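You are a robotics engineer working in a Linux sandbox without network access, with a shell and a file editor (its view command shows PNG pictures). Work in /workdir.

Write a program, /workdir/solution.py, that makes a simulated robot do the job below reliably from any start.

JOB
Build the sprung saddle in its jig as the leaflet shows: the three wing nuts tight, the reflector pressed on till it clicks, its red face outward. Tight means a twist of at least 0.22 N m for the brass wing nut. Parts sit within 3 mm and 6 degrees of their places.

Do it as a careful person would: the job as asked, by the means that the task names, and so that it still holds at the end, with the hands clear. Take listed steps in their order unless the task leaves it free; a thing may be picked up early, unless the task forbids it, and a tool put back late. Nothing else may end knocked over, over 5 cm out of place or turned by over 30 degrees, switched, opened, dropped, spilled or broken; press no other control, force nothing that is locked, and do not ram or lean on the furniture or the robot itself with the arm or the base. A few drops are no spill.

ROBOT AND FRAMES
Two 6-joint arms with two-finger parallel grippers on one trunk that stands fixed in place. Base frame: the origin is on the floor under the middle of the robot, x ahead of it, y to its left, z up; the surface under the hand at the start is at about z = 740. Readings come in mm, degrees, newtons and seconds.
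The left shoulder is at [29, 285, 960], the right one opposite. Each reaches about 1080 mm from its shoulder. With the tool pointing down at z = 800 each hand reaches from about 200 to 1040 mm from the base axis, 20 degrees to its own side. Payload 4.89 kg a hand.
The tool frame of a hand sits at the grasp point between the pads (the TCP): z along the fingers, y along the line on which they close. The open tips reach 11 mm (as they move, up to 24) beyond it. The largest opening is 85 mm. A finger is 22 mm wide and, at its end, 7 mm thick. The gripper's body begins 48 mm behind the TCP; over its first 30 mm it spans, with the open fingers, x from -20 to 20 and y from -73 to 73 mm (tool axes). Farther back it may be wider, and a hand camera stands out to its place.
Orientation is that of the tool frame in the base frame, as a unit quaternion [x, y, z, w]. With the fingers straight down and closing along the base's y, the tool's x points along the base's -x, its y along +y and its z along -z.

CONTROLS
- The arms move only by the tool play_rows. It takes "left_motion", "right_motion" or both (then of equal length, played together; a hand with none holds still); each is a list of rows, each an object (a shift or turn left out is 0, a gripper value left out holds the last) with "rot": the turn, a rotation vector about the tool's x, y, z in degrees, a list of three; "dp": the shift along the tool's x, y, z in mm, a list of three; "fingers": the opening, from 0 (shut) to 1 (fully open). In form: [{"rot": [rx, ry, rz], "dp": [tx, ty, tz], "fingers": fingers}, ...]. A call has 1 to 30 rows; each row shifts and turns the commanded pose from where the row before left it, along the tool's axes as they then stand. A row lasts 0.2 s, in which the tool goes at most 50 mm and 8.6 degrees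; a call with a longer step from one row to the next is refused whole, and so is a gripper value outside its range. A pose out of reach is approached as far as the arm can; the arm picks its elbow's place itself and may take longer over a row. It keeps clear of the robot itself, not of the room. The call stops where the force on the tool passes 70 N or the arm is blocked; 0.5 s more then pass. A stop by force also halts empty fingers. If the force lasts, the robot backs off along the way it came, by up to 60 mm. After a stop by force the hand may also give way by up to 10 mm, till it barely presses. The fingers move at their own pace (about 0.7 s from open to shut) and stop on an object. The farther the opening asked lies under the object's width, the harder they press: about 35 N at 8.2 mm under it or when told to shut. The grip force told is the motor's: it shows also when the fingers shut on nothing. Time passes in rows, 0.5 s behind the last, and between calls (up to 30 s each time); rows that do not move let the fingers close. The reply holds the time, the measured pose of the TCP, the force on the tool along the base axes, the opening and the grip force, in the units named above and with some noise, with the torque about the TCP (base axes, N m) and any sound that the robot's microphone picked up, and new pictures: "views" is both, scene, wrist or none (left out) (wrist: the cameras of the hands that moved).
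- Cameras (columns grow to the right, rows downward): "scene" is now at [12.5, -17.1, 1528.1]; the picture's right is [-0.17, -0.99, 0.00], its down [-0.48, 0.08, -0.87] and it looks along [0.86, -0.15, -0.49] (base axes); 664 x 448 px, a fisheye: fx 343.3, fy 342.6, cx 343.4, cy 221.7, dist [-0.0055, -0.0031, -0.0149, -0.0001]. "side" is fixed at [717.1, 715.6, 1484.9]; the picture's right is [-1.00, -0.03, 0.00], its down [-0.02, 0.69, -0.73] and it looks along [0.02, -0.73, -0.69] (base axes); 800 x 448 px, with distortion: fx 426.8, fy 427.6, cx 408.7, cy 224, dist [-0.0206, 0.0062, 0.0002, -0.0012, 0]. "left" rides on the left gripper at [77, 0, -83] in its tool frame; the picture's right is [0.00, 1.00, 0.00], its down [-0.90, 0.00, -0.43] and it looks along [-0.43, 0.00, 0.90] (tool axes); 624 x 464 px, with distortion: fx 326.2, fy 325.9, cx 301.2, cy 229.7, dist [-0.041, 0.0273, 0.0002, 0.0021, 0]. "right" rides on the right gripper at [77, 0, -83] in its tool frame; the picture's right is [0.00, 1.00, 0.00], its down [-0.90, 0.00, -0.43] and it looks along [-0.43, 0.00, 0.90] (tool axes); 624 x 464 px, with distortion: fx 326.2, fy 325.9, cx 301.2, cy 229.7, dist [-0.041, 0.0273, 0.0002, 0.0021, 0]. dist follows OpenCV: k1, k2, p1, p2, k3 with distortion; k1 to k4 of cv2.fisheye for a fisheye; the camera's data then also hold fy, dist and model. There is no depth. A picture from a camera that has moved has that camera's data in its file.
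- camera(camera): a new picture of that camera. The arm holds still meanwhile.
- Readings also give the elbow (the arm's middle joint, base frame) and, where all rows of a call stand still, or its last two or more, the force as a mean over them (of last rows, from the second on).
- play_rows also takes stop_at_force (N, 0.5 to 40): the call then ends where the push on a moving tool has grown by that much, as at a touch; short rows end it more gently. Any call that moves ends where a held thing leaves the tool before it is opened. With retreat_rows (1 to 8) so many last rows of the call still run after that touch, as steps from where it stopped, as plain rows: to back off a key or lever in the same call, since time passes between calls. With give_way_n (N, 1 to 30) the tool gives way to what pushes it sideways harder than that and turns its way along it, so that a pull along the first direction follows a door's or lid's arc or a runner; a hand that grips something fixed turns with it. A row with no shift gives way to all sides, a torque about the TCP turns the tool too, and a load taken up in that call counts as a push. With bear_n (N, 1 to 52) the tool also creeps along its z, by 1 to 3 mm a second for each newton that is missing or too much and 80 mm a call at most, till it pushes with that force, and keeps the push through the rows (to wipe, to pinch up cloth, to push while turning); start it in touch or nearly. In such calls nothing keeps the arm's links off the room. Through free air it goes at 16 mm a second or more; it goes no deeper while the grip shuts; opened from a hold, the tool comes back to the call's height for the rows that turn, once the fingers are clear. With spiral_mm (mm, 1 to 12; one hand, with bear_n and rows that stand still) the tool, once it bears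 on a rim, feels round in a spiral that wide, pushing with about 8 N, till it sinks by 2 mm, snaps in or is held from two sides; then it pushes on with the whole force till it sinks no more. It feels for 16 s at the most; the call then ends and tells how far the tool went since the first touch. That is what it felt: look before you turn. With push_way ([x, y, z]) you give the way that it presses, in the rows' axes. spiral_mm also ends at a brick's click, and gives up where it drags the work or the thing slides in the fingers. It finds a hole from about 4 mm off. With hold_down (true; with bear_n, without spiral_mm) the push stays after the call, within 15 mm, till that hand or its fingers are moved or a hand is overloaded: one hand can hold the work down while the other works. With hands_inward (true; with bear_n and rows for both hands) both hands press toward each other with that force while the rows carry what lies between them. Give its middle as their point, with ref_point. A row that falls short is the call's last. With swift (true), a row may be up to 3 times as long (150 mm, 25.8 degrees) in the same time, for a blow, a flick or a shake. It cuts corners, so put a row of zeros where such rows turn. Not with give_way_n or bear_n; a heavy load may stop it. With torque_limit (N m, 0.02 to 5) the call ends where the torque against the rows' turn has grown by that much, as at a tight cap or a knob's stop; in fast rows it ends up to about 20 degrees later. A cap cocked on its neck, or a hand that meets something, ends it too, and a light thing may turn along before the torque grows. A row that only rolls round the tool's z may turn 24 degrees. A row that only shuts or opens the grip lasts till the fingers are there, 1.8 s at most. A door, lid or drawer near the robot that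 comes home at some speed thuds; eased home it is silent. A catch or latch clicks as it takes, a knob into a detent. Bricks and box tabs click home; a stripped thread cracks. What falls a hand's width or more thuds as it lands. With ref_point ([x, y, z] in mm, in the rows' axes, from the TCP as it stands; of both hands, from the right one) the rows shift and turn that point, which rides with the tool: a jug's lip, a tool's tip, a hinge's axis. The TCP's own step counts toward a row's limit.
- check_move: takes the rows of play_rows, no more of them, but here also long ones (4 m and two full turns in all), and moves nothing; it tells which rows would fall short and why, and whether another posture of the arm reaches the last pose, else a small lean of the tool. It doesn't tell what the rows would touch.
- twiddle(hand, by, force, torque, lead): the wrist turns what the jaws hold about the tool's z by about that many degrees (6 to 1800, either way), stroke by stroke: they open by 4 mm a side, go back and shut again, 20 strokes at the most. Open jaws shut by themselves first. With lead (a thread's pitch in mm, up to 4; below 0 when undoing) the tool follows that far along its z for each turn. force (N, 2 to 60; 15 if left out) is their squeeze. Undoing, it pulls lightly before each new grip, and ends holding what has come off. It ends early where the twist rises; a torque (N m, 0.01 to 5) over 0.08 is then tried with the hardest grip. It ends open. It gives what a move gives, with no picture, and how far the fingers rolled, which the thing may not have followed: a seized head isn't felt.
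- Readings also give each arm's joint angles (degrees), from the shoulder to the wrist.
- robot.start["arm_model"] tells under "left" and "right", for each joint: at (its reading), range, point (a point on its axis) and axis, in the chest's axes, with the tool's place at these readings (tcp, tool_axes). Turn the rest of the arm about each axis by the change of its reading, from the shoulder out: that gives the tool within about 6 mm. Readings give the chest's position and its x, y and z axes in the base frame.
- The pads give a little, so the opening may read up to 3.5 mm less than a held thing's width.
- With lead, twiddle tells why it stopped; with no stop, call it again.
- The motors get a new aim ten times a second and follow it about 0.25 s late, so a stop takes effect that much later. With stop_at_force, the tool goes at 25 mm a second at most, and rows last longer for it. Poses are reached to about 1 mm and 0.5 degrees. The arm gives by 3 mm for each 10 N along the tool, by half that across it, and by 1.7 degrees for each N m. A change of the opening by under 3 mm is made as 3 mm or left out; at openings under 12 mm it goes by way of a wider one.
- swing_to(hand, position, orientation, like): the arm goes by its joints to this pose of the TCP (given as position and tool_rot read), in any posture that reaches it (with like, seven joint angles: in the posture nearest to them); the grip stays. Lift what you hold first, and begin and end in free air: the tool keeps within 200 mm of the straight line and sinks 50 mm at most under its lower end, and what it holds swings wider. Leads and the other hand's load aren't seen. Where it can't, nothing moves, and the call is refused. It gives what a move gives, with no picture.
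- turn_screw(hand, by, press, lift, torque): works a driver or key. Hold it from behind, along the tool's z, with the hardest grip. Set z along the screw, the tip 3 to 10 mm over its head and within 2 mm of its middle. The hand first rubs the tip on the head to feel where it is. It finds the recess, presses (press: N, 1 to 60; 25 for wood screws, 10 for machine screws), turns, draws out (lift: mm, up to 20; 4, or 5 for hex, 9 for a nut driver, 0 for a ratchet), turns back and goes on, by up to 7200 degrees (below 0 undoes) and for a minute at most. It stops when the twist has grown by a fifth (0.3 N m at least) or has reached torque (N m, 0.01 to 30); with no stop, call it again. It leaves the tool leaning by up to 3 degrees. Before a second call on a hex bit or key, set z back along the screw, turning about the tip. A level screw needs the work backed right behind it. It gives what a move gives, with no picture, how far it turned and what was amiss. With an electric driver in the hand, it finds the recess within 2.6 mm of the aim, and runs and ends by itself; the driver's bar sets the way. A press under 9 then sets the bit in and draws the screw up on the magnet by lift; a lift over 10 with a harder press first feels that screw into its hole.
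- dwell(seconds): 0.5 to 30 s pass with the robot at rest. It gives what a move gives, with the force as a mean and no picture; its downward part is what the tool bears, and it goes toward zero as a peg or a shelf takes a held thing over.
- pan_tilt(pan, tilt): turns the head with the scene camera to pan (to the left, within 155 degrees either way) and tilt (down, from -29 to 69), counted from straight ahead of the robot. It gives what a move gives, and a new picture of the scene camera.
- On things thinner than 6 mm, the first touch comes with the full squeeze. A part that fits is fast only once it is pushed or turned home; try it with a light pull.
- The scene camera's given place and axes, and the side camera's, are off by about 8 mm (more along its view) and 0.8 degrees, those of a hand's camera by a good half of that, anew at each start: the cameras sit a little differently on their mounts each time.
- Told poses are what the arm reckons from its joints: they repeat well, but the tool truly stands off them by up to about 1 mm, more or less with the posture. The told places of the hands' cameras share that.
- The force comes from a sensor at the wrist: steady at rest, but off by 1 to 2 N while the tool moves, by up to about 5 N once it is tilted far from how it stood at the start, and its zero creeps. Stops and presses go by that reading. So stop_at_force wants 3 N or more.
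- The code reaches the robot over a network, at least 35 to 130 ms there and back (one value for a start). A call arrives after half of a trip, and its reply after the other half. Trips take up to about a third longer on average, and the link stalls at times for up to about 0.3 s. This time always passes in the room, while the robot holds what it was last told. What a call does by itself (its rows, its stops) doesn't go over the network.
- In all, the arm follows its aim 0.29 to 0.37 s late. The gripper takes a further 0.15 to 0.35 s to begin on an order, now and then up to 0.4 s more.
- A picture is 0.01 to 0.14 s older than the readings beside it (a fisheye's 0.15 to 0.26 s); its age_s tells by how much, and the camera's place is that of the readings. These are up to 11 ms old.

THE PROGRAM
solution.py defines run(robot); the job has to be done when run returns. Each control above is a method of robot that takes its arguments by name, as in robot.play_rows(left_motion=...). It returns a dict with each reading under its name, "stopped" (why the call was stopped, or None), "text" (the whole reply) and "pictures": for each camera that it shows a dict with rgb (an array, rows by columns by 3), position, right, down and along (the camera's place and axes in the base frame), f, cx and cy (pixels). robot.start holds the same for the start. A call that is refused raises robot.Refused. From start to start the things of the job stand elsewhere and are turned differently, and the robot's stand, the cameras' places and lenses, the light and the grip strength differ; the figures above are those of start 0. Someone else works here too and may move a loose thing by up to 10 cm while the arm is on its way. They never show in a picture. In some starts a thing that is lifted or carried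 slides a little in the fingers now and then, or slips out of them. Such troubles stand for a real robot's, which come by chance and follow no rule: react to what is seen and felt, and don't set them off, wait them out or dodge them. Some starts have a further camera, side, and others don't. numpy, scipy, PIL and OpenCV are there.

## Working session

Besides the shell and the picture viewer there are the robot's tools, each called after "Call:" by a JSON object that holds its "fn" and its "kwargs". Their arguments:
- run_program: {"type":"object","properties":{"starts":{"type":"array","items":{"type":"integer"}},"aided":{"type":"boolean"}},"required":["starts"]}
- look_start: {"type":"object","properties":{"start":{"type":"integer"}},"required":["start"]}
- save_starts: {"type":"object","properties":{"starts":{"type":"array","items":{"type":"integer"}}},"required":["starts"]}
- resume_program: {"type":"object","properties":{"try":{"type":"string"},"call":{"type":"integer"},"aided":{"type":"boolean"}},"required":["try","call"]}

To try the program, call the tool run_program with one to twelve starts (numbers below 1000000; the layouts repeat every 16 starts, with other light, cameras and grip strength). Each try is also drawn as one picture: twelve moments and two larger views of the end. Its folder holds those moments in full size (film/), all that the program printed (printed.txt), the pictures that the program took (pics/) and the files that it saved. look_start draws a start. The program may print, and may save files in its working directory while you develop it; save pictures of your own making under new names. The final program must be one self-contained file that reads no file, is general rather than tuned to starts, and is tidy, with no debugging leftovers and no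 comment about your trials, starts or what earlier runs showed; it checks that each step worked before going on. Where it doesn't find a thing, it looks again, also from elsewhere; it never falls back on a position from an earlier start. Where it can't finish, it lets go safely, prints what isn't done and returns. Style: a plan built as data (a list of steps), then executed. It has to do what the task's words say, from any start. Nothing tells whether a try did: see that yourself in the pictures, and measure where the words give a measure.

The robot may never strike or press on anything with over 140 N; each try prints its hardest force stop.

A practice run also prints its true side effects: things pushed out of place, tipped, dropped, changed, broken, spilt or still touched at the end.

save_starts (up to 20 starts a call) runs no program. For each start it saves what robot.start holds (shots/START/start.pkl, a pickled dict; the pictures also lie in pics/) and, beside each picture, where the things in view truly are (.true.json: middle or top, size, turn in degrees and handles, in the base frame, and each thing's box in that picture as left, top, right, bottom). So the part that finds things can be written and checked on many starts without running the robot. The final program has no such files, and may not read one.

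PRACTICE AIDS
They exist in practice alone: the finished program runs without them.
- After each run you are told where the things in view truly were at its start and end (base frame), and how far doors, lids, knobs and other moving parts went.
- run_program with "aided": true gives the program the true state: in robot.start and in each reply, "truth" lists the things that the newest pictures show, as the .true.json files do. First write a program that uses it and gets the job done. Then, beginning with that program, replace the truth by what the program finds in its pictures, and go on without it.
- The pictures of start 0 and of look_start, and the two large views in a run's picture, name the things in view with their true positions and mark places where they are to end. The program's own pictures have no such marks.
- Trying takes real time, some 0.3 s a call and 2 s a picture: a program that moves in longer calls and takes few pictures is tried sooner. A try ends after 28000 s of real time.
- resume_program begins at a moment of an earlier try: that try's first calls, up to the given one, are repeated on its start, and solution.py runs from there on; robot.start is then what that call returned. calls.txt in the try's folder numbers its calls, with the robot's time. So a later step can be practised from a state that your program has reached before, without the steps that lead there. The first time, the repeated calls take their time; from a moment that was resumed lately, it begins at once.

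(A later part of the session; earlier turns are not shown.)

```bash
cd /workdir && cat dev/src/60_work.py; cat dev/tail.py dev/mk.py
```

```text
# ---------------------------------------------------------------- doing the steps

TABLE, ATTEMPTS = 740.0, 8
PITCH, TIGHT, WING_ROOM, STROKE_END, PRESS = 1.25, 0.5, 52.0, 15.0, 36.0
HOST_SLACK = {"frame": (1.5, 1.5, 0.5, 0.1, 0.1, 1), "post": (1.5, 1.5, 0.5, 1, 1, 0.1)}
SWEEP = np.array([(560, 420), (560, 110), (720, 260), (850, 110), (850, 420)])
PECKS = [(0, 0), (0, 0), (1.6, 0), (-1.6, 0), (0, 1.6), (0, -1.6), (3.2, 0), (-3.2, 0)]


def gaze(point, yaw, distance=70.0, lean=10.0):
    """A hand pose whose camera sees the point aslant, ahead of the fingers."""
    return hand_pose(point, yaw, lean) @ shift(distance / 3, 0, -distance)


def stance(arm, point, ahead):
    """The most upright pose in which the arm has the point on its tool's axis, so far ahead of the TCP."""
    poses = [hand_pose(point, heading(point - arm.base), lean) @ shift(z=-ahead) for lean in range(31)]
    return next((pose for pose in poses if arm.strain(raised(pose, 25)) < np.inf), poses[-1])


def slot_evidence(pose, views):
    """By how much the reflector's foot is darker at the slot than beside it, above zero for a slot."""
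    inside, beside = (carry(pose, lattice([-0.7, 0, 0.7], ys, [0])) for ys in (range(-5, 6), (-17, -15, -13, 13, 15, 17)))
    views = [view for view in views if angle(view.eye - pose[:3, 3], -pose[:3, 2]) < 68 and view.shows(beside).all()]
    shades = [[sample(view.rgb, view.project(points)).mean() + 5 for points in (beside, inside)] for view in views]
    return sum(np.log(plain / slot) - 0.15 for plain, slot in shades)


class Fitter:
    def __init__(self, robot):
        self.arms = [Arm(robot, name) for name in ("left", "right")]
        self.bench, self.busy, self.lost = None, self.arms[0], None
        self.slants = cycle([(0, 0), (25, 50), (-25, -30), (50, 20)])

    # ---- moving about

    def rest(self, arm):
        pose = hand_pose((440, 540 * arm.side, 1000))
        if apart(arm.aim[:3, 3], pose[:3, 3]) > 10:
            arm.go(*Relief(self.bench).route(arm, pose, arm.width) if self.bench else [pose])

    def travel(self, arm, goal, opening=None, look=False):
        """Brings a hand to a pose over all that is in the way, with the other one at rest."""
        if arm is not self.busy:
            self.rest(self.busy)
            self.busy = arm
        way = Relief(self.bench).route(arm, goal, opening or arm.width) if self.bench else [goal]
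        return arm.go(*way, opening=opening, look=look)

    def view_from(self, arm, pose, opening=WIDEST):
        """A view from this pose, or from the nearest one that is clear and within reach."""
        pose, relief = arm.drawn_in(pose), self.bench and Relief(self.bench)
        while relief and relief.rise(arm, pose, opening) > -15:
            pose = arm.drawn_in(raised(pose, 5))
        return self.travel(arm, pose, opening, look=True)

    # ---- finding things

    def calibrate(self, arm):
        """Finds the shell and where the arm's camera truly sits; returns the shell's pose and the views."""
        views = []
        for x in (590, 700, 500):
            views += [self.view_from(arm, hand_pose((x, arm.side * y, 1000)), opening)
                      for y, opening in ((450, 85), (290, 30), (130, 55))]
            middle = find_red(views, TABLE)[0] if find_mount(arm, views) > 0.2 else None
            if middle is None:
                continue
            close = [self.view_from(arm, hand_pose((*middle + (x, arm.side * y), TABLE + 180), yaw), opening)
                     for x, y, yaw, opening in ((-90, 90, 0, 85), (20, 60, 0, 30), (-20, 20, 60, 55), (-20, -20, -60, 85))]
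            views += close
            shell = find_shell(close, TABLE)
            if shell is not None:
                trim_mount(arm, views, shell)
                shell, share = fit(SHELL, shell, close, (3, 3, 3, 0.05, 0.05, 1))
                if share > 0.45:
                    return shell, views
        raise Trouble("the saddle's shell is not in sight")

    def sweep(self, arm, spots, yaw=0):
        return [self.view_from(arm, hand_pose((x, arm.side * y, 970), yaw * arm.side)) for x, y in spots]

    def survey(self):
        """Finds the jig and the parts, with both hands' cameras brought to agree."""
        views, shells = [], []
        self.rest(self.arms[1])
        for arm in self.arms:
            shell, own = self.calibrate(arm)
            own += self.sweep(arm, ((850, 190), (850, 430), (720, 430)))
            shells.append(shell)
            arm.offset = (shells[0] - shell)[:3, 3]
            for view in own:
                view.hand = shift(*arm.offset) @ view.hand
            arm.pose, arm.aim = (shift(*arm.offset) @ pose for pose in (arm.pose, arm.aim))
            views += own
        self.bench = Bench(shells[0], views)
        self.bench.search(views, KIT)

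    def take_stock(self, kind):
        """Looks for the parts that are missing: first round where one was lost, then all over the bench.
        If there is still none of this kind, a mistaken thing may be masking it, so all are sought anew."""
        bench, views = self.bench, []
        if self.lost is not None and bench.missing():
            spot, self.lost = np.r_[self.lost[:2], bench.table], None
            views = [self.view_from(self.busy, gaze(spot + (x, y, 0), yaw, 170, 0))
                     for x, y, yaw in ((-50, 50, -20), (-50, -50, 20), (60, 0, 0))]
            bench.search(views, bench.missing())
        for _ in range(2):
            if bench.missing():
                yaw, lag = next(self.slants)
                for arm in sorted(self.arms, key=lambda arm: arm is not self.busy):
                    if bench.missing():
                        views += self.sweep(arm, SWEEP - lag, yaw)
                        bench.search(views, bench.missing())
        if all(thing.kind != kind for thing in bench.things):
            bench.things, bench.doubted = [], []
            bench.search(views, bench.missing())

    def doubt(self, thing):
        """Gives up what is believed of a thing, so that it is sought anew."""
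        self.bench.things.remove(thing)
        self.bench.doubted += [thing] * (not thing.moves)
        self.lost = thing.middle

    def inspect(self, pick, thing):
        """Looks closely at a thing on the way to it and betters its pose; tells whether it is still there."""
        arm, bench, hover = pick.arm, self.bench, self.hover(pick, thing)
        side = np.copysign(70, (arm.aim - hover)[:3, 3] @ hover[:3, 1])
        views = [self.view_from(arm, pose, pick.opening) for pose in (raised(hover @ shift(y=side), 20), hover)]
        cover = bench.solids(thing)
        seen = max(bench.judge(Thing(thing.kind, thing.pose), views, cover, (3, 3, 1, 4, 4, 8)),
                   bench.identify(thing.kind, thing.spot, views, cover), key=lambda seen: seen.gain)
        gone = fit(seen.solid, seen.pose, views[1:], (0.1,) * 6, (1.5,), cover)[1] < 0.12
        if gone or not seen.likely and seen.share < 0.38:
            self.doubt(thing)
            return False
        if bench.settle(seen, 120 / seen.solid.radius):
            bench.judge(seen, views, cover, (2, 2, 0.1, 0.1, 0.1, 4))
        thing.pose = seen.pose
        if thing.kind == "reflector":
            self.find_slot(arm, thing, views)
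        return True

    def find_slot(self, arm, thing, views):
        """A reflector looks the same upside down but for the slot in its foot."""
        poses = [thing.pose, thing.pose @ about(thing.solid.middle, turn(X, 180))]
        for pose in poses if abs(thing.pose[2, 2]) < 0.7 else []:
            gazes = [gaze(pose[:3, 3], heading(pose[:3, 2]) + off) for off in (0, 20, -20, 40, -40)]
            gazes = [pose for pose in gazes if arm.strain(pose) < np.inf]
            views += [self.view_from(arm, pose) for pose in gazes[:1]]
        thing.pose = max(poses, key=lambda pose: slot_evidence(fit(thing.solid, pose, views, (1, 1, 1, 1, 1, 1))[0], views))

    def refit_shell(self, views, cover=()):
        cover = [*cover, *self.bench.assembly()[1:]]
        self.bench.shell = fit(SHELL, self.bench.shell, views, (2, 2, 0.4, 0.05, 0.05, 0.5), cover=cover)[0]

    def sight(self, arm, step):
        """The pose of the step's part if it is seen on its place or stuck above it, else None."""
        solid, views, yaw = SOLIDS[step.kind], [], np.clip(hand_yaw(arm.aim), -30, 30)
        rises = np.arange(-1, step.entry - step.place[2, 3] + 2, 0.5)
        for off in (0, -np.copysign(50, yaw)):
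            views.append(self.view_from(arm, gaze(carry(self.bench.shell @ step.place, solid.middle), yaw + off)))
            self.refit_shell(views, [(solid, self.bench.shell @ step.place)])
            goal, cover, tries = self.bench.shell @ step.place, self.bench.assembly(), []
            for spin in range(0, 180, 10) if step.kind == "nut" else [0]:
                pose = goal @ turn(Z, spin)
                votes = sum(view.echo(*view.contour(solid, pose, 150, cover)[:2], np.outer(rises, Z)) for view in views)
                votes = votes * (1 - 0.01 * np.minimum(rises, 15))
                tries.append((votes.max(), raised(pose, rises[votes.argmax()])))
            pose, share = fit(solid, max(tries, key=lambda t: t[0])[1], views, (0.6, 0.6, 2, 1, 1, 5), cover=cover)
            if share > 0.3:
                return pose
        return None

    # ---- taking and leaving parts

    @staticmethod
    def hover(pick, thing):
        top = carry(thing.pose, thing.solid.points)[:, 2].max()
        return raised(pick.hand, max(HOVER, top + 50 - pick.hand[2, 3]))

    def choose(self, step):
        """The best move with a part for this step; one that sticks on the step's place comes first."""
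        self.take_stock(step.kind)
        things = [thing for thing in self.bench.things if thing.kind == step.kind]
        things = [thing for thing in things if apart(thing.spot, (self.bench.shell @ step.place)[:3, 3]) < 12] or things
        moves = [move for move in (plan_move(self.arms, self.bench, thing, step) for thing in things) if move.pick]
        if not moves:
            for thing in things:
                for other in [other for other in self.bench.things if apart(other.middle, thing.middle) < other.solid.radius + 40]:
                    self.doubt(other)
            raise Trouble(f"no {step.kind} is {'within reach' if things else 'in sight'}")
        return min(moves, key=lambda move: move.cost)

    def fetch(self, step):
        """Takes a part in a grip that leads to the step's place, by way of the table if need be."""
        for _ in range(8):
            move = self.choose(step)
            arm, thing = move.pick.arm, move.load.thing
            if self.inspect(move.pick, thing):
                move = plan_move([arm], self.bench, thing, step)
                if move.pick:
                    self.grip(move.pick, move.load)
                    if move.put:
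                        return move
                    self.set_down(arm)
        raise Trouble(f"no grip on a {step.kind} was found")

    def grip(self, pick, load):
        arm, thing = pick.arm, load.thing
        self.travel(arm, self.hover(pick, thing), pick.opening)
        if arm.feel(pick.hand, 5, 5) > 3:
            raise Trouble(f"the fingers met something beside the {thing.kind}")
        with suppress(Trouble):  # a part that turns as the fingers shut may be told as lost
            arm.set_fingers(pick.grip.asked)
        if pick.grip.skew:
            arm.set_fingers(pick.grip.asked)
        if not load.follow(arm):
            self.doubt(thing)
            raise Trouble(f"the fingers did not close on the {thing.kind}")
        load.held = shift(*inverse(arm.pose)[:3] @ pick.hand[:, 3] * (1, 0, 1)) @ load.held
        self.bench.things.remove(thing)
        arm.load = load
        for each in self.arms:
            each.heard = ""

    def refit_load(self, arm, view):
        """Finds how the load sits in the fingers, in which it may have slid and turned, and rubber is squashed."""
        load, solid, cover = arm.load, arm.load.thing.solid, self.bench.solids()
        if solid.main_paint == COIL:  # gleaming coils offer edges everywhere, and tell less than the grip itself
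            return
        hand = view.hand @ np.diag([1, arm.width / load.grip.width if load.grip.asked else 1, 1, 1])

        def tried(held, slack):
            def place(x):
                return nudge(x, carry(held, solid.middle)) @ held
            x, share = adjust([(view, solid, lambda x: hand @ place(x))], slack, (7, 5, 3, 2, 1.5, 1.5), cover)
            return share, place(x)
        best = tried(load.held, (2, 1, 0.6, 0.5, 2, 2))
        if best[0] < 0.4:
            slides, tries = lattice(np.arange(-12, 13), [0], np.arange(-12, 13)), []
            for swing, spin in product(range(-48, 49, 4), (-16, -8, 0, 8, 16) if load.thing.kind == "nut" else [0]):
                held = about(tip_reach(arm.width) * Z - 10 * Z, turn(Y, swing)) @ load.held @ turn(Z, spin)
                votes = view.echo(*view.contour(solid, hand @ held, 150)[:2], slides @ view.hand[:3, :3].T)
                votes *= 1 - 0.008 * np.linalg.norm(slides, axis=1) - 0.002 * abs(swing)
                tries.append((votes.max(), shift(*slides[votes.argmax()]) @ held))
            others = [tried(held, (2, 1, 2, 2, 3, 2)) for _, held in sorted(tries, key=lambda t: -t[0])[:3]]
            best = max([(best[0] + 0.08, best[1]), *others], key=lambda t: t[0])
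        load.held = best[1]

    def let_go(self, arm, room=10):
        load, arm.load = arm.load, None
        arm.set_fingers(max(arm.width, load.grip.width if load else 0) + room)
        arm.go(raised(arm.aim, 30))

    def set_down(self, arm):
        """Leaves the load on a free spot of the table, upright if it can."""
        load, bench, relief = arm.load, self.bench, Relief(self.bench)
        thing, spot = load.thing, free_spot(bench, relief, load.thing.solid)
        for look in (True, False):
            put = setting(arm, load, bench, relief, spot)
            if not put:
                raise Trouble(f"there is no way to set the {thing.kind} down")
            view = self.travel(arm, raised(put.hand, 35), look=look)
            if look:
                self.refit_load(arm, view)
        arm.feel(raised(put.hand, put.spare or -5), 3, 3)
        thing.pose, thing.moves = arm.pose @ load.held, thing.moves + 1
        bench.settle(thing, TOPPLES.get(thing.kind, 0) + 5)
        bench.things.append(thing)
        self.let_go(arm, 14)

    # ---- fitting parts

    def line_up(self, arm, step, view):
        """Where the load has to go, as this view shows the shell and the part that takes it."""
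        cover = [(arm.load.thing.solid, view.hand @ arm.load.held)]
        self.refit_shell([view], cover)
        if step.host == "shell":
            return self.bench.shell @ step.place
        place = dict(self.bench.built)[step.host]
        cover += [(solid, pose) for solid, pose in self.bench.assembly() if solid is not SOLIDS[step.host]]
< truncated lines 284-308 >
... == "screw" else height < entry - 2.5
            if entered:
                return self.let_go(arm)
            if height > entry - 1:
                load.held = shift(*np.clip(entry - height, -6, 6) * arm.pose[2, :3]) @ load.held
            if arm.feel(hand(top + 6), 10, 5) > 3:
                raise Trouble(f"the {step.kind} is caught")
        raise Trouble(f"the {step.kind} does not go on")

    @staticmethod
    def lower(arm, hand, goal, enough):
        """Lowers the load by light touches till it is low enough or sinks no more; returns its height over the goal."""
        before, height = np.inf, 1000.0
        while enough <= height < before - 0.7:
            arm.feel(hand, 4, 4)
            before, height = height, (inverse(goal) @ arm.pose @ arm.load.held)[2, 3]
        return height

    @staticmethod
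    def catch_thread(arm):
        """Gives the nut its first turn under a light push; tells whether it then stands a light pull."""
        held, count = arm.load.held, 14
        arm.play([row(held @ turn(Z, -FIRST_TWIST / count) @ inverse(held))] * count, bear_n=4, push_way=(-held[:3, 2]).tolist())
        low = arm.pose
        arm.feel(raised(low, 6), 7, 1.5)
        caught = arm.pose[2, 3] < low[2, 3] + 3
        if caught:
            arm.go(low)
        return caught

    def screw(self, arm, step, pose):
        """Runs the nut down in half turns and tightens it."""
        x, y, seat = (self.bench.shell @ step.place)[:3, 3]

        def hand(foot, roll):
            upright = stance(arm, np.array([x, y, max(foot, seat + 0.8) + 6]), tip_reach(19) - 3)
            return upright @ turn(Z, roll - arm.posture(upright)[1])
        foot = pose[2, 3]
        roll = wrap(heading(hand(foot, 0)[:3, :3].T @ pose[:3, 0]) - STROKE_END + 90, 180) + STROKE_END - 90
        self.travel(arm, raised(hand(foot, roll), 25), WING_ROOM)
        if arm.feel(hand(foot, roll), 5, 5) > 3:
            raise Trouble("the fingers met something beside the nut")
        idle = arm.torque[2]
        arm.set_fingers(0)
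        for _ in range(30):
            if not 16 < arm.width < 40:
                raise Trouble("the fingers did not close on the nut")
            if arm.play(rolls(STROKE_END - roll, 21, PITCH), torque_limit=0.15):
                for _ in range(14):
                    arm.play(rolls(8, 5) + [STILL] * 2, torque_limit=1.5)
                    if arm.torque[2] - idle > TIGHT:
                        return self.let_go(arm, 32)
            reached = arm.posture(arm.aim)[1]
            foot -= PITCH * (reached - roll) / 360
            roll = reached - 180 * ((reached + ROLL + 2) // 180)
            arm.play([fingers(WING_ROOM)] + arm.rows([hand(foot, reached)], 48) + rolls(roll - reached, 23) + [STILL, fingers(0)])
        raise Trouble("the nut does not get tight")

    def click(self, arm, step, pose):
        """Presses the reflector home with the shut fingers."""
        hand = stance(arm, carry(pose, SOLIDS["reflector"].high[2] * Z), tip_reach(0))
        self.travel(arm, raised(hand, 20), 0.01)
        if not 2 < arm.feel(raised(hand, -6), 4, 3) < 10:
            raise Trouble("the fingers did not meet the reflector's top")
        idle = arm.force[2] - 2
        while not any("snap" in each.heard for each in self.arms):
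            if arm.force[2] - idle > PRESS or arm.aim[2, 3] < hand[2, 3] - 25:
                raise Trouble("the reflector does not click")
            arm.play(arm.rows([raised(arm.aim, -2)], 48) + [STILL] * 2)
        arm.go(raised(hand, 30))

    def secure(self, step):
        """Looks whether the step's part is on its place and makes it fast; tells whether it is home."""
        goal = self.bench.shell @ step.place
        arm = self.busy if step.finish == "release" else min(self.arms, key=lambda arm: (
            round(lean_of(stance(arm, goal[:3, 3] + 6 * Z, 22)) / 3), arm is not self.busy))
        pose = self.sight(arm, step)
        if pose is not None and (step.finish == "screw" or step.finish == "click" and pose[2, 3] < goal[2, 3] + 8):
            getattr(self, step.finish)(arm, step, pose)
            pose = self.sight(arm, step)
        if pose is not None and pose[2, 3] > goal[2, 3] + 3:
            if step.finish == "screw":
                raise Trouble("the nut is not all the way down")
            self.bench.things.append(Thing(step.kind, pose))
            return False
        return pose is not None

    def recover(self, trouble):
        """Leaves what the busy hand holds in a safe place and brings the hand clear."""
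        print("Trouble:", trouble)
        arm = self.busy
        with suppress(Trouble):
            if arm.load and arm.load.follow(arm) and not arm.feel(raised(arm.pose, 25), 8, 4):
                return self.set_down(arm)
        self.lost = arm.pose[:3, 3]
        with suppress(Trouble):
            self.let_go(arm, 20)

    @contextmanager
    def recovering(self):
        try:
            yield
        except Trouble as trouble:
            self.recover(trouble)

    def perform(self, step):
        """Carries out a step, over again where it fails, till its part is seen to be home."""
        placed = False
        for _ in range(ATTEMPTS):
            if not placed:
                with self.recovering():
                    self.insert(self.fetch(step), step)
            placed = True
            with self.recovering():
                placed = self.secure(step)
                if placed:
                    return self.bench.built.append((step.kind, step.place))
        raise Trouble(f"{ATTEMPTS} attempts failed")


def run(robot):
    fitter, to_do = Fitter(robot), list(PLAN)
    try:
        fitter.survey()
        while to_do:
            fitter.perform(to_do[0])
            print("Done:", to_do.pop(0).name)
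    except Trouble as trouble:
        print(f"Stopped ({trouble}). Not done:", "; ".join(step.name for step in to_do))
    with fitter.recovering():
        fitter.rest(fitter.busy)


# ---- development only
import pickle, sys, zlib, base64, traceback, time as _time
np.set_printoptions(precision=2, suppress=True, linewidth=200)
_LOG, _SNAP, _TR, _NOW = [], [], [], {"t": 0, "n": 0, "truth": None}
cv2.setNumThreads(1)
_TRF = open("trace.txt", "w", buffering=1)
def _t(*a): _TRF.write(f"{_NOW['t']:6.1f} c{_NOW['n']:<4d}" + " ".join(str(round(x, 2)) if isinstance(x, float) else str(x) for x in a) + "\n")
def _dump():
    for l in _LOG:
        a = l.pop("a", None)
        if a: l["mount"] = a.mount; l["pose"] = shift(*a.offset - l.pop("offset")) @ l["pose"]
    pickle.dump(dict(views=_LOG, snaps=_SNAP), open("log.pkl", "wb"))
import resource
_T0 = _time.time()
def _use(): return "cpu %.0f real %.0f mem %.0f" % (_time.process_time(), _time.time() - _T0, resource.getrusage(0).ru_maxrss / 1e3)
def _wrap(owner, name, before=None, after=None):
    get = (lambda: owner[name]) if isinstance(owner, dict) else (lambda: getattr(owner, name))
    f = get()
    def g(*a, **k):
        if before: before(*a, **k)
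        r = f(*a, **k)
        if after: after(r, *a, **k)
        return r
    if isinstance(owner, dict): owner[name] = g
    else: setattr(owner, name, staticmethod(g) if isinstance(owner.__dict__[name], staticmethod) else g)
def _read(r, a, reply):
    if reply["time_s"] != _NOW["t"]: _NOW["n"] += 1
    _NOW["t"] = reply["time_s"]
    if reply.get("pictures"): _NOW["truth"] = reply.get("truth")
    if _time.time() - _T0 > 5400 or len(_LOG) > (330 if _DROPS else 220): raise SystemError("development limit")
    if reply.get("heard"): _t("   HEARD", reply["heard"])
    if reply["stopped"] and "grew" not in reply["stopped"] and "as much as was asked" not in reply["stopped"]: _t("   STOP", reply["stopped"][:130])
_wrap(Arm, "read", after=_read)
def _view(r, v, arm, pic):
    st = [f.name for f in traceback.extract_stack() if hasattr(Fitter, f.name) and f.name not in ("travel", "view_from", "__init__")]
    v.k = len(_LOG); b = _NOW.get("F") and _NOW["F"].bench
    _LOG.append(dict(tag=(st or ["-"])[-1], arm=arm.name, pic={k: x for k, x in pic.items() if k != "rgb"}, a=arm, offset=arm.offset, pose=v.hand, width=v.width, t=_NOW["t"], truth=_NOW["truth"],
                     load=arm.load and (arm.load.thing.kind, arm.load.held), shell=b and b.shell, built=b and len(b.built),
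                     things=b and [(t.kind, t.pose) for t in b.things]))
_wrap(View, "__init__", after=_view)
def _adj(r, sights, *a, **k):
    st = [f.name for f in traceback.extract_stack()]
    who = [n for n in st if hasattr(Fitter, n) or n in ("identify", "search", "find_shell")][-1]
    if who not in ("identify", "search", "find_shell", "__init__"): _t("     fit", who, "v%d" % sights[-1][0].k, r[0], float(r[1]))
_wrap(globals(), "adjust", after=_adj)
def _d(t): return f"{t.kind} {t.middle.round(1)} tilt {angle(t.pose[:3,2],Z):.0f}"
def _mv(m): return "none" if not m.pick else f"{m.pick.arm.name} {_d(m.load.thing)} cost {m.cost:.0f} direct {bool(m.put)} lean {lean_of(m.pick.hand):.0f} yaw {hand_yaw(m.pick.hand):.0f} open {m.pick.opening:.0f}"
def _tru(kind, p):
    T = _NOW["truth"]; T = T.get("things", T) if isinstance(T, dict) else T
    c = [np.array(t["centre"]) for t in T or [] if kind in t["name"] and "centre" in t]
    return (p - min(c, key=lambda q: np.linalg.norm(q - p))).round(1) if c else ""
_wrap(Fitter, "choose", after=lambda r, *a: _t("  choose", _mv(r)))
_wrap(Fitter, "inspect", after=lambda r, s, p, t: _t("  inspect", r, _d(t), _tru(t.kind, t.middle)))
_wrap(Fitter, "grip", before=lambda s, p, l: _t("  grip", _mv(Move(p.cost, p, l, None))), after=lambda r, s, p, l: _t("   gripped", p.arm.width, p.arm.squeeze, p.arm.force, (p.arm.pose - p.hand)[:3, 3]))
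_wrap(Fitter, "refit_load", after=lambda r, s, a, v: _t("   held", a.width, a.squeeze, _tru(a.load.thing.kind, carry(v.hand @ a.load.held, a.load.thing.solid.middle))))
_wrap(Fitter, "sight", after=lambda r, s, a, st: _t("  sight", None if r is None else (r - s.bench.shell @ st.place)[:3, 3]))
_wrap(Fitter, "set_down", before=lambda s, a: _t("  set_down"))
_wrap(Fitter, "recover", before=lambda s, tr: _t("  TROUBLE", tr))
_wrap(Fitter, "take_stock", before=lambda s, k: s.bench.missing() and _t("  MISSING", dict(s.bench.missing())))
_wrap(Bench, "search", after=lambda r, b, v, w: _t("  search", dict(w), "left", dict(b.missing()), "" if len(w) > 3 else [_d(t) + " %.2f" % t.share for t in b.things[-2:]]))
_wrap(Arm, "feel", after=lambda r, a, g, *x: _t("    feel short", float(r), "F", a.force, "w", a.width, "lean %.0f" % lean_of(g), "at", a.pose[:3, 3].round(1)))
_wrap(Arm, "play", after=lambda r, a, rows, **o: ("torque_limit" in o or "bear_n" in o) and _t("    twist", r, a.pose[:3, 3].round(1), "F", a.force, "M", a.torque, "w", a.width, "j", a.reply[a.name + "_joint angles"][6]))
_wrap(globals(), "slot_evidence", after=lambda r, p, v: _t("    slot", float(r), p[:3, 2]))
def _snap(s, step):
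    b = s.bench; _t("==", step.name, _use())
    _SNAP.append(dict(n=_NOW["n"], t=_NOW["t"], arms=[(a.mount, a.offset, a.aim) for a in s.arms], busy=s.arms.index(s.busy), shell=b.shell, jig=b.jig,
                      clutter=zlib.compress(np.uint16(b.clutter).tobytes()), built=len(b.built), things=[(t.kind, t.pose, t.moves) for t in b.things]))
    _dump()
_wrap(Fitter, "perform", before=_snap)
_wrap(Fitter, "__init__", after=lambda r, s, robot: _NOW.update(F=s))
def _bench(S):
    G = globals(); keep = G["fit"], G["from_above"]
    G["fit"], G["from_above"] = (lambda *a: (S["jig"],)), (lambda *a: np.zeros((*CELLS, 9)))
    b = Bench(S["shell"], []); G["fit"], G["from_above"] = keep
    b.clutter = np.frombuffer(zlib.decompress(S["clutter"]), np.uint16).reshape(CELLS).astype(float)
    b.zone &= b.clutter == 0; b.fixtures = np.maximum(b.fixtures, np.float32(b.table + b.clutter))
    b.built = [(s.kind, s.place) for s in PLAN[:S["built"]]]
    for k, p, m in S["things"]: b.things.append(Thing(k, p)); b.things[-1].moves = m
    return b
if _RESUME:
    _S = pickle.loads(base64.b64decode(_RESUME))
    def _survey(s):
        s.bench = _bench(_S); s.busy = s.arms[_S["busy"]]; _NOW["n"] = _S["n"]
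        for a, (m, o, aim) in zip(s.arms, _S["arms"]): a.mount, a.offset = m, o; a.read(a.reply); a.aim = aim
    Fitter.survey = _survey
if _DROPS:
    _go, _perform = Arm.go, Fitter.perform
    def _dgo(a, *goals, **k):
        if a.load and _NOW.get("drop") and "insert" in [f.name for f in traceback.extract_stack()]:
            _NOW["drop"] = False; rows = a.rows(goals, 48); n = min(len(rows) - 1, int(_NOW["rng"].integers(4, 13)))
            rows = rows[:n + 1]; rows[max(0, n - 2)] = {**fingers(a.width + 14), **rows[max(0, n - 2)]}
            _t("  FORCED DROP", a.load.thing.kind, n)
            a.play(rows + [STILL] * 2)
        return _go(a, *goals, **k)
    def _dperform(s, step):
        rng = _NOW.setdefault("rng", np.random.default_rng(int(abs(s.bench.shell[0, 3]) * 1e4)))
        _NOW["drop"] = rng.random() < _DROPS * (1.8 if step.kind in ("post", "frame", "spacer", "spring") else 1)
        try: _perform(s, step)
        except Trouble:
            _print("FAILED", step.name); _t("FAILED", step.name)
            if len(s.bench.built) < 9: raise
            for t in s.bench.things:
                if t.kind == step.kind and apart(t.middle, s.bench.shell[:3, 3]) < 150: s.bench.things.remove(t); break
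            s.bench.built.append((step.kind, step.place))
    Arm.go, Fitter.perform, ATTEMPTS = _dgo, _dperform, 4
    def _noscrew(s, arm, step, pose): pass
    _secure = Fitter.secure
    Fitter.secure = lambda s, step: s.sight(s.busy, step) is not None if step.finish == "screw" else _secure(s, step)
    PLAN = [s._replace(place=s.place @ shift(z=9)) if s.finish == "screw" else s for s in PLAN]
_run, _print = run, print
def print(*a):
    if a[0] != "Done:": _print(f"{_NOW['t']:.0f}", *a)
def run(robot):
    global PLAN
    whole = PLAN
    if _RESUME:
        _mk = _bench(_S); globals()["_bench"] = lambda S: _mk
    PLAN = whole[_S["built"] if _RESUME else 0:_UPTO]
    try: _run(robot)
    except Exception: _print(traceback.format_exc()[-1200:]); _t(traceback.format_exc())
    finally:
        _dump()
        _print("end", _NOW["t"], "built", _NOW["F"].bench and len(_NOW["F"].bench.built), "pictures", len(_LOG), _use())
# mk.py [upto] [run step]: builds solution.py with the development tail
import sys,glob,pickle,base64,os
upto=int(sys.argv[1]) if len(sys.argv)>1 else 18;res=None
if len(sys.argv)>2:
    S=[s for s in pickle.load(open(glob.glob(f'/workdir/runs/{sys.argv[2]}*/log.pkl')[0],'rb'))['snaps'] if s['built']==int(sys.argv[3])][0]
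    res=base64.b64encode(pickle.dumps(S)).decode();print('resume at call',S['n'],'t',S['t'])
src=''.join(open(f).read() for f in sorted(glob.glob('/workdir/dev/src/*.py')))
open('/workdir/solution.py','w').write(src+f'\n_RESUME, _UPTO, _DROPS = {res!r}, {upto}, {os.environ.get("DROPS",0)}\n'+open('/workdir/dev/tail.py').read())
```

```bash
cd /workdir && sed -n 275,315p dev/src/60_work.py; cat dev/lib.py dev/dry.py dev/det.py dev/ed.py dev/sumry.py; cat tmp/tray.py; ls runs
```

```text
    def line_up(self, arm, step, view):
        """Where the load has to go, as this view shows the shell and the part that takes it."""
        cover = [(arm.load.thing.solid, view.hand @ arm.load.held)]
        self.refit_shell([view], cover)
        if step.host == "shell":
            return self.bench.shell @ step.place
        place = dict(self.bench.built)[step.host]
        cover += [(solid, pose) for solid, pose in self.bench.assembly() if solid is not SOLIDS[step.host]]
        host = fit(SOLIDS[step.host], self.bench.shell @ place, [view], HOST_SLACK[step.host], (8, 6, 4, 3, 2, 1.5), cover)[0]
        return host @ inverse(place) @ step.place

    def insert(self, move, step):
        """Brings the load over its place, lowers it by sight and touch, and lets it go there."""
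        arm, load, put = move.pick.arm, move.load, move.put
        relief, goal = Relief(self.bench), self.bench.shell @ step.place
        entry, top = (height - step.place[2, 3] for height in (step.entry, max(step.entry, STUD_TOP)))

        def hand(height):
            return goal @ shift(z=height) @ turn(Z, put.spin) @ inverse(load.held)
        for peck in PECKS:
            view = self.travel(arm, arm.drawn_in(viewing_pose(hand(top))), look=True)
            self.refit_load(arm, view)
            goal = shift(*view.hand[:2, :2] @ peck) @ self.line_up(arm, step, view)
            spare, (stretch, roll) = relief.spare(arm, hand(0), load.grip.width, 10), arm.posture(hand(top + 6))
            askew = lean_of(hand(0)) > load.grip.most_lean + 8
            if askew or spare > step.fall + 8 or stretch > STRETCH + 5 or abs(roll) > ROLL + 5:
                put = fitting(arm, load, step, self.bench.shell, relief)
                if not put:
                    raise Trouble(f"the {step.kind} sits askew in the fingers")
                continue
            arm.go(hand(top + 6))
            height = self.lower(arm, hand(spare or -4), goal, min(spare + 10, entry - 2.5))
            entered = height < entry + 1.5 and self.catch_thread(arm) if step.finish == "screw" else height < entry - 2.5
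            if entered:
                return self.let_go(arm)
            if height > entry - 1:
                load.held = shift(*np.clip(entry - height, -6, 6) * arm.pose[2, :3]) @ load.held
            if arm.feel(hand(top + 6), 10, 5) > 3:
                raise Trouble(f"the {step.kind} is caught")
        raise Trouble(f"the {step.kind} does not go on")
import sys,glob,time;sys.path.insert(0,'/workdir/dev')
from data import *
for _f in sorted(glob.glob('/workdir/dev/src/*.py')): exec(compile(open(_f).read(),_f,'exec'))
class FA:
    def __init__(s,name): s.name=name;s.mount=NOMINAL_MOUNT;s.side=1 if name=='left' else -1
def camrot(p):
    C=np.c_[p['right'],p['down'],p['along']];U,_,V=np.linalg.svd(C);return U@V@NOMINAL_MOUNT[:3,:3].T
def views_of(L,arms=None):
    arms=arms or {n:FA(n) for n in('left','right')};out=[]
    for l in L:
        a=arms[l['arm']];a.pose=l['pose'].copy();a.width=l['width'];a.pose[:3,:3]=camrot(l['pic']);out.append(View(a,l['pic']))
    return out,arms
def overlay(v,items,box=None,g=0.7,size=300,pts=None):
    im=(255*(v.rgb/255)**g).astype(np.uint8)
    U=np.concatenate([v.project(v.contour(S,T,1000)[0]) for S,T in items]+([v.project(pts)] if pts is not None else []))
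    if box is None:
        if not len(U): return np.zeros((size,size,3),np.uint8)
        c=(U.min(0)+U.max(0))/2;h=(U.max(0)-U.min(0)).max()/2+10;s=size/(2*h);wh=(size,size)
    elif box=='all': c=np.array([312,312]);h=312;s=1;wh=(624,464)
    else: c=np.array(box[:2]);h=box[2];s=size/(2*h);wh=(size,size)
    A=np.array([[s,0,-s*(c[0]-h)],[0,s,-s*(c[1]-h)]],float)
    im=cv2.warpAffine(im,A,wh,flags=cv2.INTER_CUBIC)
    for u in U@A[:,:2].T+A[:,2]: cv2.circle(im,(int(u[0]*16),int(u[1]*16)),10,(0,255,0),-1,cv2.LINE_AA,4)
    return im
def mount6(m):
    return np.r_[m[:3,3]-NOMINAL_MOUNT[:3,3],rotvec(m@inverse(NOMINAL_MOUNT))]
def rect(v,o,u,w,ur,vr,s=4,g=0.7,grid=10):
    o,u,w=map(np.array,(o,u,w))
    U,W=np.meshgrid(np.arange(ur[0]*s,ur[1]*s)/s,np.arange(vr[1]*s,vr[0]*s,-1)/s)
    uv=v.project(o+U[...,None]*u+W[...,None]*w).astype(np.float32)
    im=cv2.remap(v.rgb,uv,None,cv2.INTER_CUBIC);im=(255*(im/255)**g).astype(np.uint8);ov=im.copy()
    if not grid: return im
    xs=range(int(np.ceil(ur[0]/grid))*grid,ur[1],grid);ys=range(int(np.ceil(vr[0]/grid))*grid,vr[1],grid)
    for a in xs: cv2.line(ov,(int((a-ur[0])*s),0),(int((a-ur[0])*s),im.shape[0]),(0,255,255),1)
    for a in ys: cv2.line(ov,(0,int((vr[1]-a)*s)),(im.shape[1],int((vr[1]-a)*s)),(0,255,255),1)
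    im=cv2.addWeighted(im,0.75,ov,0.25,0)
    for a in xs: cv2.putText(im,str(a),(int((a-ur[0])*s),10),0,0.35,(0,0,255))
    for a in ys: cv2.putText(im,str(a),(0,int((vr[1]-a)*s)),0,0.35,(0,0,255))
    return im
KIND={'rubber spring seat':'seat','coil spring':'spring','spring cup':'cup','cream rubber buffer':'buffer','brass nose spacer':'spacer','black saddle frame':'frame','seat post':'post','red post collar':'collar','brass wing nut':'nut'}
def load(n):
    V,A=views_of(survey(n));M=pickle.load(open('/workdir/dev/mounts.pkl','rb'))
    for a in A.values(): a.mount=M[n%16,a.name]
    return V,A
def tpose(t):
    S=SOLIDS[KIND[t['name']]];return shift(*t['centre'])@turn(Z,t['yaw'])@shift(*-S.middle)
def logviews(f,tags=None):
    out=[]
    for l in pickle.load(open(f,'rb')):
        if tags and l['tag'] not in tags: continue
        v=views_of([l])[0][0];v.arm.mount=l['mount'];v.l=l;out.append(v)
    return out
def fitdims(make,x0,groups,free=None,Rs=(5,3,2,1.5,1.5),prior=0.05,slack=(3,3,.3,.3,.3,3)):
    """groups: [views,pose]; make(**x)->Solid"""
    from scipy.spatial import cKDTree
    x=dict(x0);free=free or list(x0)
    for R in Rs:
        S=make(**x);E=S.edges;D=[];key=lambda E:np.c_[E[:,0],E[:,1]*3,E[:,2]*3,E[:,3]*3];tree=cKDTree(E[:,0])
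        for k in free:
            E2=make(**{**x,k:x[k]+0.02}).edges;d=(E2[cKDTree(key(E2)).query(key(E))[1],0]-E[:,0])/0.02;d[np.linalg.norm(d,axis=1)>4]=0;D.append(d)
        A=[];B=[];W=[];G=len(groups)
        for gi,g in enumerate(groups):
            T=g[1]
            for v in g[0]:
                P,Wy,o=v.contour(S,T,3000)
                if not len(P): continue
                i=tree.query(carry(inverse(T),P))[1];off,pull,w=v.match(P,Wy,R);J=np.zeros((len(P),6*G));J[:,6*gi:6*gi+6]=np.c_[pull,np.radians(np.cross(P-T[:3,3],pull))]
                A.append(np.c_[np.array([np.sum((d[i]@T[:3,:3].T)*pull,1) for d in D]).T,J]);B.append(off);W.append(w*(.4+.6*o))
        A,B,W=map(np.concatenate,(A,B,W));dx=np.zeros(A.shape[1]);pr=np.diag(np.r_[[prior]*len(free),np.tile(1/np.square(slack),G)])
        for _ in range(6):
            w=W/(1+((B-A@dx)/(R/3))**2);dx=np.linalg.solve(A.T@(A*w[:,None])+pr,A.T@(B*w))
        for k,d in zip(free,dx): x[k]+=d
        for gi,g in enumerate(groups): g[1]=nudge(dx[len(free)+6*gi:][:6],g[1][:3,3])@g[1]
    print({k:round(float(v),2) for k,v in x.items()},'med',np.median(np.abs(B[W>0.3])).round(2),(W>0.3).mean().round(2))
    return x
class Run:
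    def __init__(s,name):
        s.dir=sorted(glob.glob(f"/workdir/runs/{name}*"),key=len)[0];s.L=pickle.load(open(s.dir+'/log.pkl','rb'));s.views=s.L['views']
        s.files=sorted((f for f in glob.glob(s.dir+'/pics/*.png') if ('left' in f or 'right' in f)),key=lambda f:int(f.split('/')[-1].split('_')[0]))
        pos=[json.load(open(f[:-4]+'.json'))['position'] for f in s.files];out=[];i=len(pos)-1
        for l in s.views[::-1]:
            while np.abs(np.array(pos[i])-l['pic']['position']).max()>0.06: i-=1
            out.append(s.files[i]);i-=1
        s.files=out[::-1]
    def __getitem__(s,k):
        l=s.views[k];a=FA(l['arm']);a.pose=l['pose'];a.width=l['width'];a.mount=l['mount'];assert l['arm'] in s.files[k]
        v=View(a,{**l['pic'],'rgb':cv2.imread(s.files[k])[...,::-1].copy()});v.l=l;v.k=k;return v
    def bench(s,k):
        import zlib
        S=s.L['snaps'][0];G=globals();keep=G['fit'],G['from_above']
        G['fit'],G['from_above']=(lambda *a:(S['jig'],)),(lambda *a:np.zeros((*CELLS,9)))
        l=s.views[k];b=Bench(l['shell'],[]);G['fit'],G['from_above']=keep
        b.clutter=np.frombuffer(zlib.decompress(S['clutter']),np.uint16).reshape(CELLS).astype(float)
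        b.zone&=b.clutter==0;b.fixtures=np.maximum(b.fixtures,np.float32(b.table+b.clutter))
        b.built=[(x.kind,x.place) for x in PLAN[:l['built']]];b.things=[Thing(*t) for t in l['things']];return b
def held_fit(v,slack=(2,1,.6,.5,2,2)):
    k,held=v.l['load'];S=SOLIDS[k];pl=lambda x:nudge(x,carry(held,S.middle))@held
    x,s=adjust([(v,S,lambda x:v.hand@pl(x))],slack,(7,5,3,2,1.5,1.5));return S,v.hand@pl(x),x,s
import os;os.environ['OPENBLAS_NUM_THREADS']='1'
exec(open('/workdir/dev/lib.py').read());cv2.setNumThreads(1)
BS=pickle.load(open('/workdir/dev/benches.pkl','rb'))
class _R: pass
def setup(n):
    r=_R();r.start=pickle.load(open(f'/workdir/shots/{n}/start.pkl','rb'));arms=[Arm(r,k) for k in('left','right')]
    B,T=BS[n];B.things=[Thing(*t) for t in T];B.built=[];return B,arms
def carry_out(arms,B,t,step,verbose,lim=(40,75)):
    for k in range(4):
        t1=time.time();m=plan_move(arms,B,t,step)
        if not m.pick: print('  NO PLAN',step.name,t.middle.round(),'tilt',round(angle(t.pose[:3,2],Z)),t.pose[:3,2]);return 0
        pick,ld,direct=m.pick,m.load,bool(m.put);rel=Relief(B,t)
        put=m.put or setting(pick.arm,ld,B,rel,free_spot(B,rel,t.solid))
        if verbose or m.cost>lim[not direct]: print(f"  {step.name:30s} {t.middle.round()} tilt {angle(t.pose[:3,2],Z):3.0f} {pick.arm.name:5s} pick {pick.cost:3.0f} w {pick.grip.width} lean {lean_of(pick.hand):2.0f} yaw {hand_yaw(pick.hand):4.0f} gap {pick.opening-pick.grip.width:.0f} | {'put' if direct else 'SET'} {put.cost:3.0f} lean {lean_of(put.hand):2.0f} yaw {hand_yaw(put.hand):4.0f} spare {put.spare:.0f} tilt {angle((put.hand@ld.held)[:3,2],Z):.0f} {time.time()-t1:.1f}s")
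        if direct: return k+1
        t.pose=put.hand@ld.held;t.moves+=1;B.settle(t,TOPPLES.get(t.kind,0)+5)
    print('  ENDLESS',step.name);return 0
def dry(n,B,arms,verbose):
    print('==',n);t0=time.time();moves=0
    for step in PLAN:
        t=min((t for t in B.things if t.kind==step.kind),key=lambda t:apart(t.middle,(B.shell@step.place)[:3,3]))
        moves+=carry_out(arms,B,t,step,verbose)
        B.things.remove(t);B.built.append((step.kind,step.place))
    print('  moves',moves,'time %.0f'%(time.time()-t0),flush=True)
if __name__=='__main__' and len(sys.argv)>1:
  for n in map(int,sys.argv[1:]): dry(n,*setup(n),len(sys.argv)==2)
# det.py prefixes: repeats the searches of logged runs with the present code
import os;os.environ['OPENBLAS_NUM_THREADS']='1'
exec(open('/workdir/dev/lib.py').read());cv2.setNumThreads(1)
np.set_printoptions(precision=1,suppress=True,linewidth=200)
def d(t): return f"{t.kind} {t.middle.round()} tilt {angle(t.pose[:3,2],Z):.0f} s {t.share:.2f} g {t.gain:.0f} e {t.exposure:.1f}"
def cmp(new,old):
    old=[Thing(*o[:2]) for o in old]
    for t in new:
        m=[o for o in old if o.kind==t.kind and apart(o.middle,t.middle)<6]
        if m: old.remove(m[0])
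        if not m or t.exposure<1.3: print('    NEW' if not m else '    thin',d(t))
    for o in old: print('    GONE',o.kind,o.middle.round())
for dd in sorted(x for p in sys.argv[2:] for x in glob.glob(f'/workdir/runs/{p}*')):
    R=Run(dd.split('/')[-1]);V=R.views;n=next(k for k,l in enumerate(V) if l['things'] is not None);t0=time.time()
    print('==',dd.split('/')[-1],flush=True)
    if 's' in sys.argv[1]:
        views=[R[k] for k in range(n)];B=Bench(V[n]['shell'],views);B.search(views,KIT);print('  survey %.0fs'%(time.time()-t0),dict(B.missing()));cmp(B.things,R.L['snaps'][0]['things'])
    k=n
    while k<len(V) and 't' in sys.argv[1]:
        if V[k]['tag'] in('take_stock','sweep'):
            m=3 if V[k]['tag']=='take_stock' else 5;B=R.bench(k);a=len(B.things);w=B.missing();t0=time.time();B.search([R[j] for j in range(k,min(len(V),k+m))],w)
            print('  ',V[k]['tag'],k,dict(w),'%.0fs'%(time.time()-t0),[d(t) for t in B.things[a:]])
            if k+m<len(V): cmp(B.things[a:],V[k+m]['things'][a:])
            k+=m
        else: k+=1
import glob
def sub(a,b,f=None):
    fs=[x for x in sorted(glob.glob('/workdir/dev/src/*.py'))+['/workdir/dev/tail.py'] if a in open(x).read() and (not f or f in x)]
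    assert len(fs)==1 and open(fs[0]).read().count(a)==1,(fs,a)
    s=open(fs[0]).read();open(fs[0],'w').write(s.replace(a,b))
# sumry.py prefix: a short account of each run's trace
import sys,glob,re
for d in sorted(glob.glob(f'/workdir/runs/{sys.argv[1]}*')):
    try: L=open(d+'/trace.txt').read().split('\n')
    except OSError: continue
    print('===',d.split('/')[-1],open(d+'/printed.txt').read().strip().split('\n')[-1][:150])
    tw=None;out=[];T=[];low=[];step=''
    for l in L:
        if ' == ' in l: step=l.split('== ')[1].split(' cpu')[0]
        if 'twist' in l: tw=l
        if ' sight ' in l and 'fit' not in l and tw: T.append(re.search(r'M \[(.*?)\]',tw).group(1).split()[-1]);tw=None
        if re.search('TROUBLE|search (?!.*buffer.: 4)|FORCED|FAILED|inspect False|set_down|Traceback|Error',l): out.append(f'{l[:12]} [{step}] '+re.sub(r"\['.*?', '",'[',l[12:].strip())[:110])
        m=re.search(r'fit (\w+) (v\d+) .*\] ([\d.]+)$',l)
        if m and float(m.group(3))<0.33 and m.group(1) in('refit_load','sight','line_up','refit_shell'): low.append(f'{m.group(1)}:{m.group(2)}:{m.group(3)}({step.split()[0]})')
    print('  torques',T[1::2] if len(T)==6 else T,'snap',sum('HEARD snap' in l for l in L),'low',' '.join(x for x in low if 'sight' not in x));[print('  ',o) for o in out[:60]]
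exec(open('/workdir/dev/dry.py').read().split("if __name__")[0])
n=int(sys.argv[1]);B,arms=setup(n);B.things=[]
rng=np.random.default_rng(0)
for k,rest in ((7,UPRIGHT),(10,UPRIGHT),(14,UPRIGHT),(14,turn(X,91)@turn(Z,19)),(16,UPRIGHT),(17,LYING)):
    step=PLAN[k];B.built=[(s.kind,s.place) for s in PLAN[:k]];print(step.name,'lying' if rest[2,2]<.5 else '',flush=True)
    for y in range(-105,106,30):
        line=''
        for x in range(-150,151,25):
            S=SOLIDS[step.kind];p=carry(B.shell,np.array([x,y,0.]));pose=shift(*p)@turn(Z,rng.uniform(0,360))@rest@shift(*-S.middle);pose=shift(*B.rested(S,pose)[0])@pose
            t=Thing(step.kind,pose);P=carry(inverse(B.shell)@pose,S.points)
            dd=polygon_distance(TRAY,P[:,:2])
            if dd.min()<0 and dd.max()>-3 or any(np.hypot(*(P[:,:2]-s).T).min()<(12 if s[1]==0 else 20) for s in STUDS.values()) or (B.fixtures[cells(carry(pose,S.points))]>B.table+16).any(): line+=' ';continue
            B.things=[t];t.pose=plain_pose(t);ok=next(picks(arms,t,Relief(B),Relief(B,t)),None)
            line+='.' if ok else '#'
        print('   ',line,flush=True)
002_start0
004_start0
005_start0
006_start1
006_start2
006_start3
006_start4
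007_start10
007_start11
007_start12
007_start13
007_start14
007_start15
007_start16
007_start5
007_start6
007_start7
007_start8
007_start9
008_start18
009_start18
010_start18
011_start18
012_start18
013_start18
014_start18
015_start18
016_start2
016_start7
017_start0
017_start12
017_start2
017_start7
018_start0
018_start12
018_start2
018_start7
019_start1
019_start10
019_start11
019_start14
019_start5
019_start9
020_start21
020_start30
020_start37
020_start46
020_start53
020_start62
021_start11
021_start14
021_start3
021_start4
021_start5
021_start6
022_start20
022_start22
022_start24
022_start29
022_start31
022_start78
023_start33
023_start34
023_start35
023_start39
023_start43
023_start94
```

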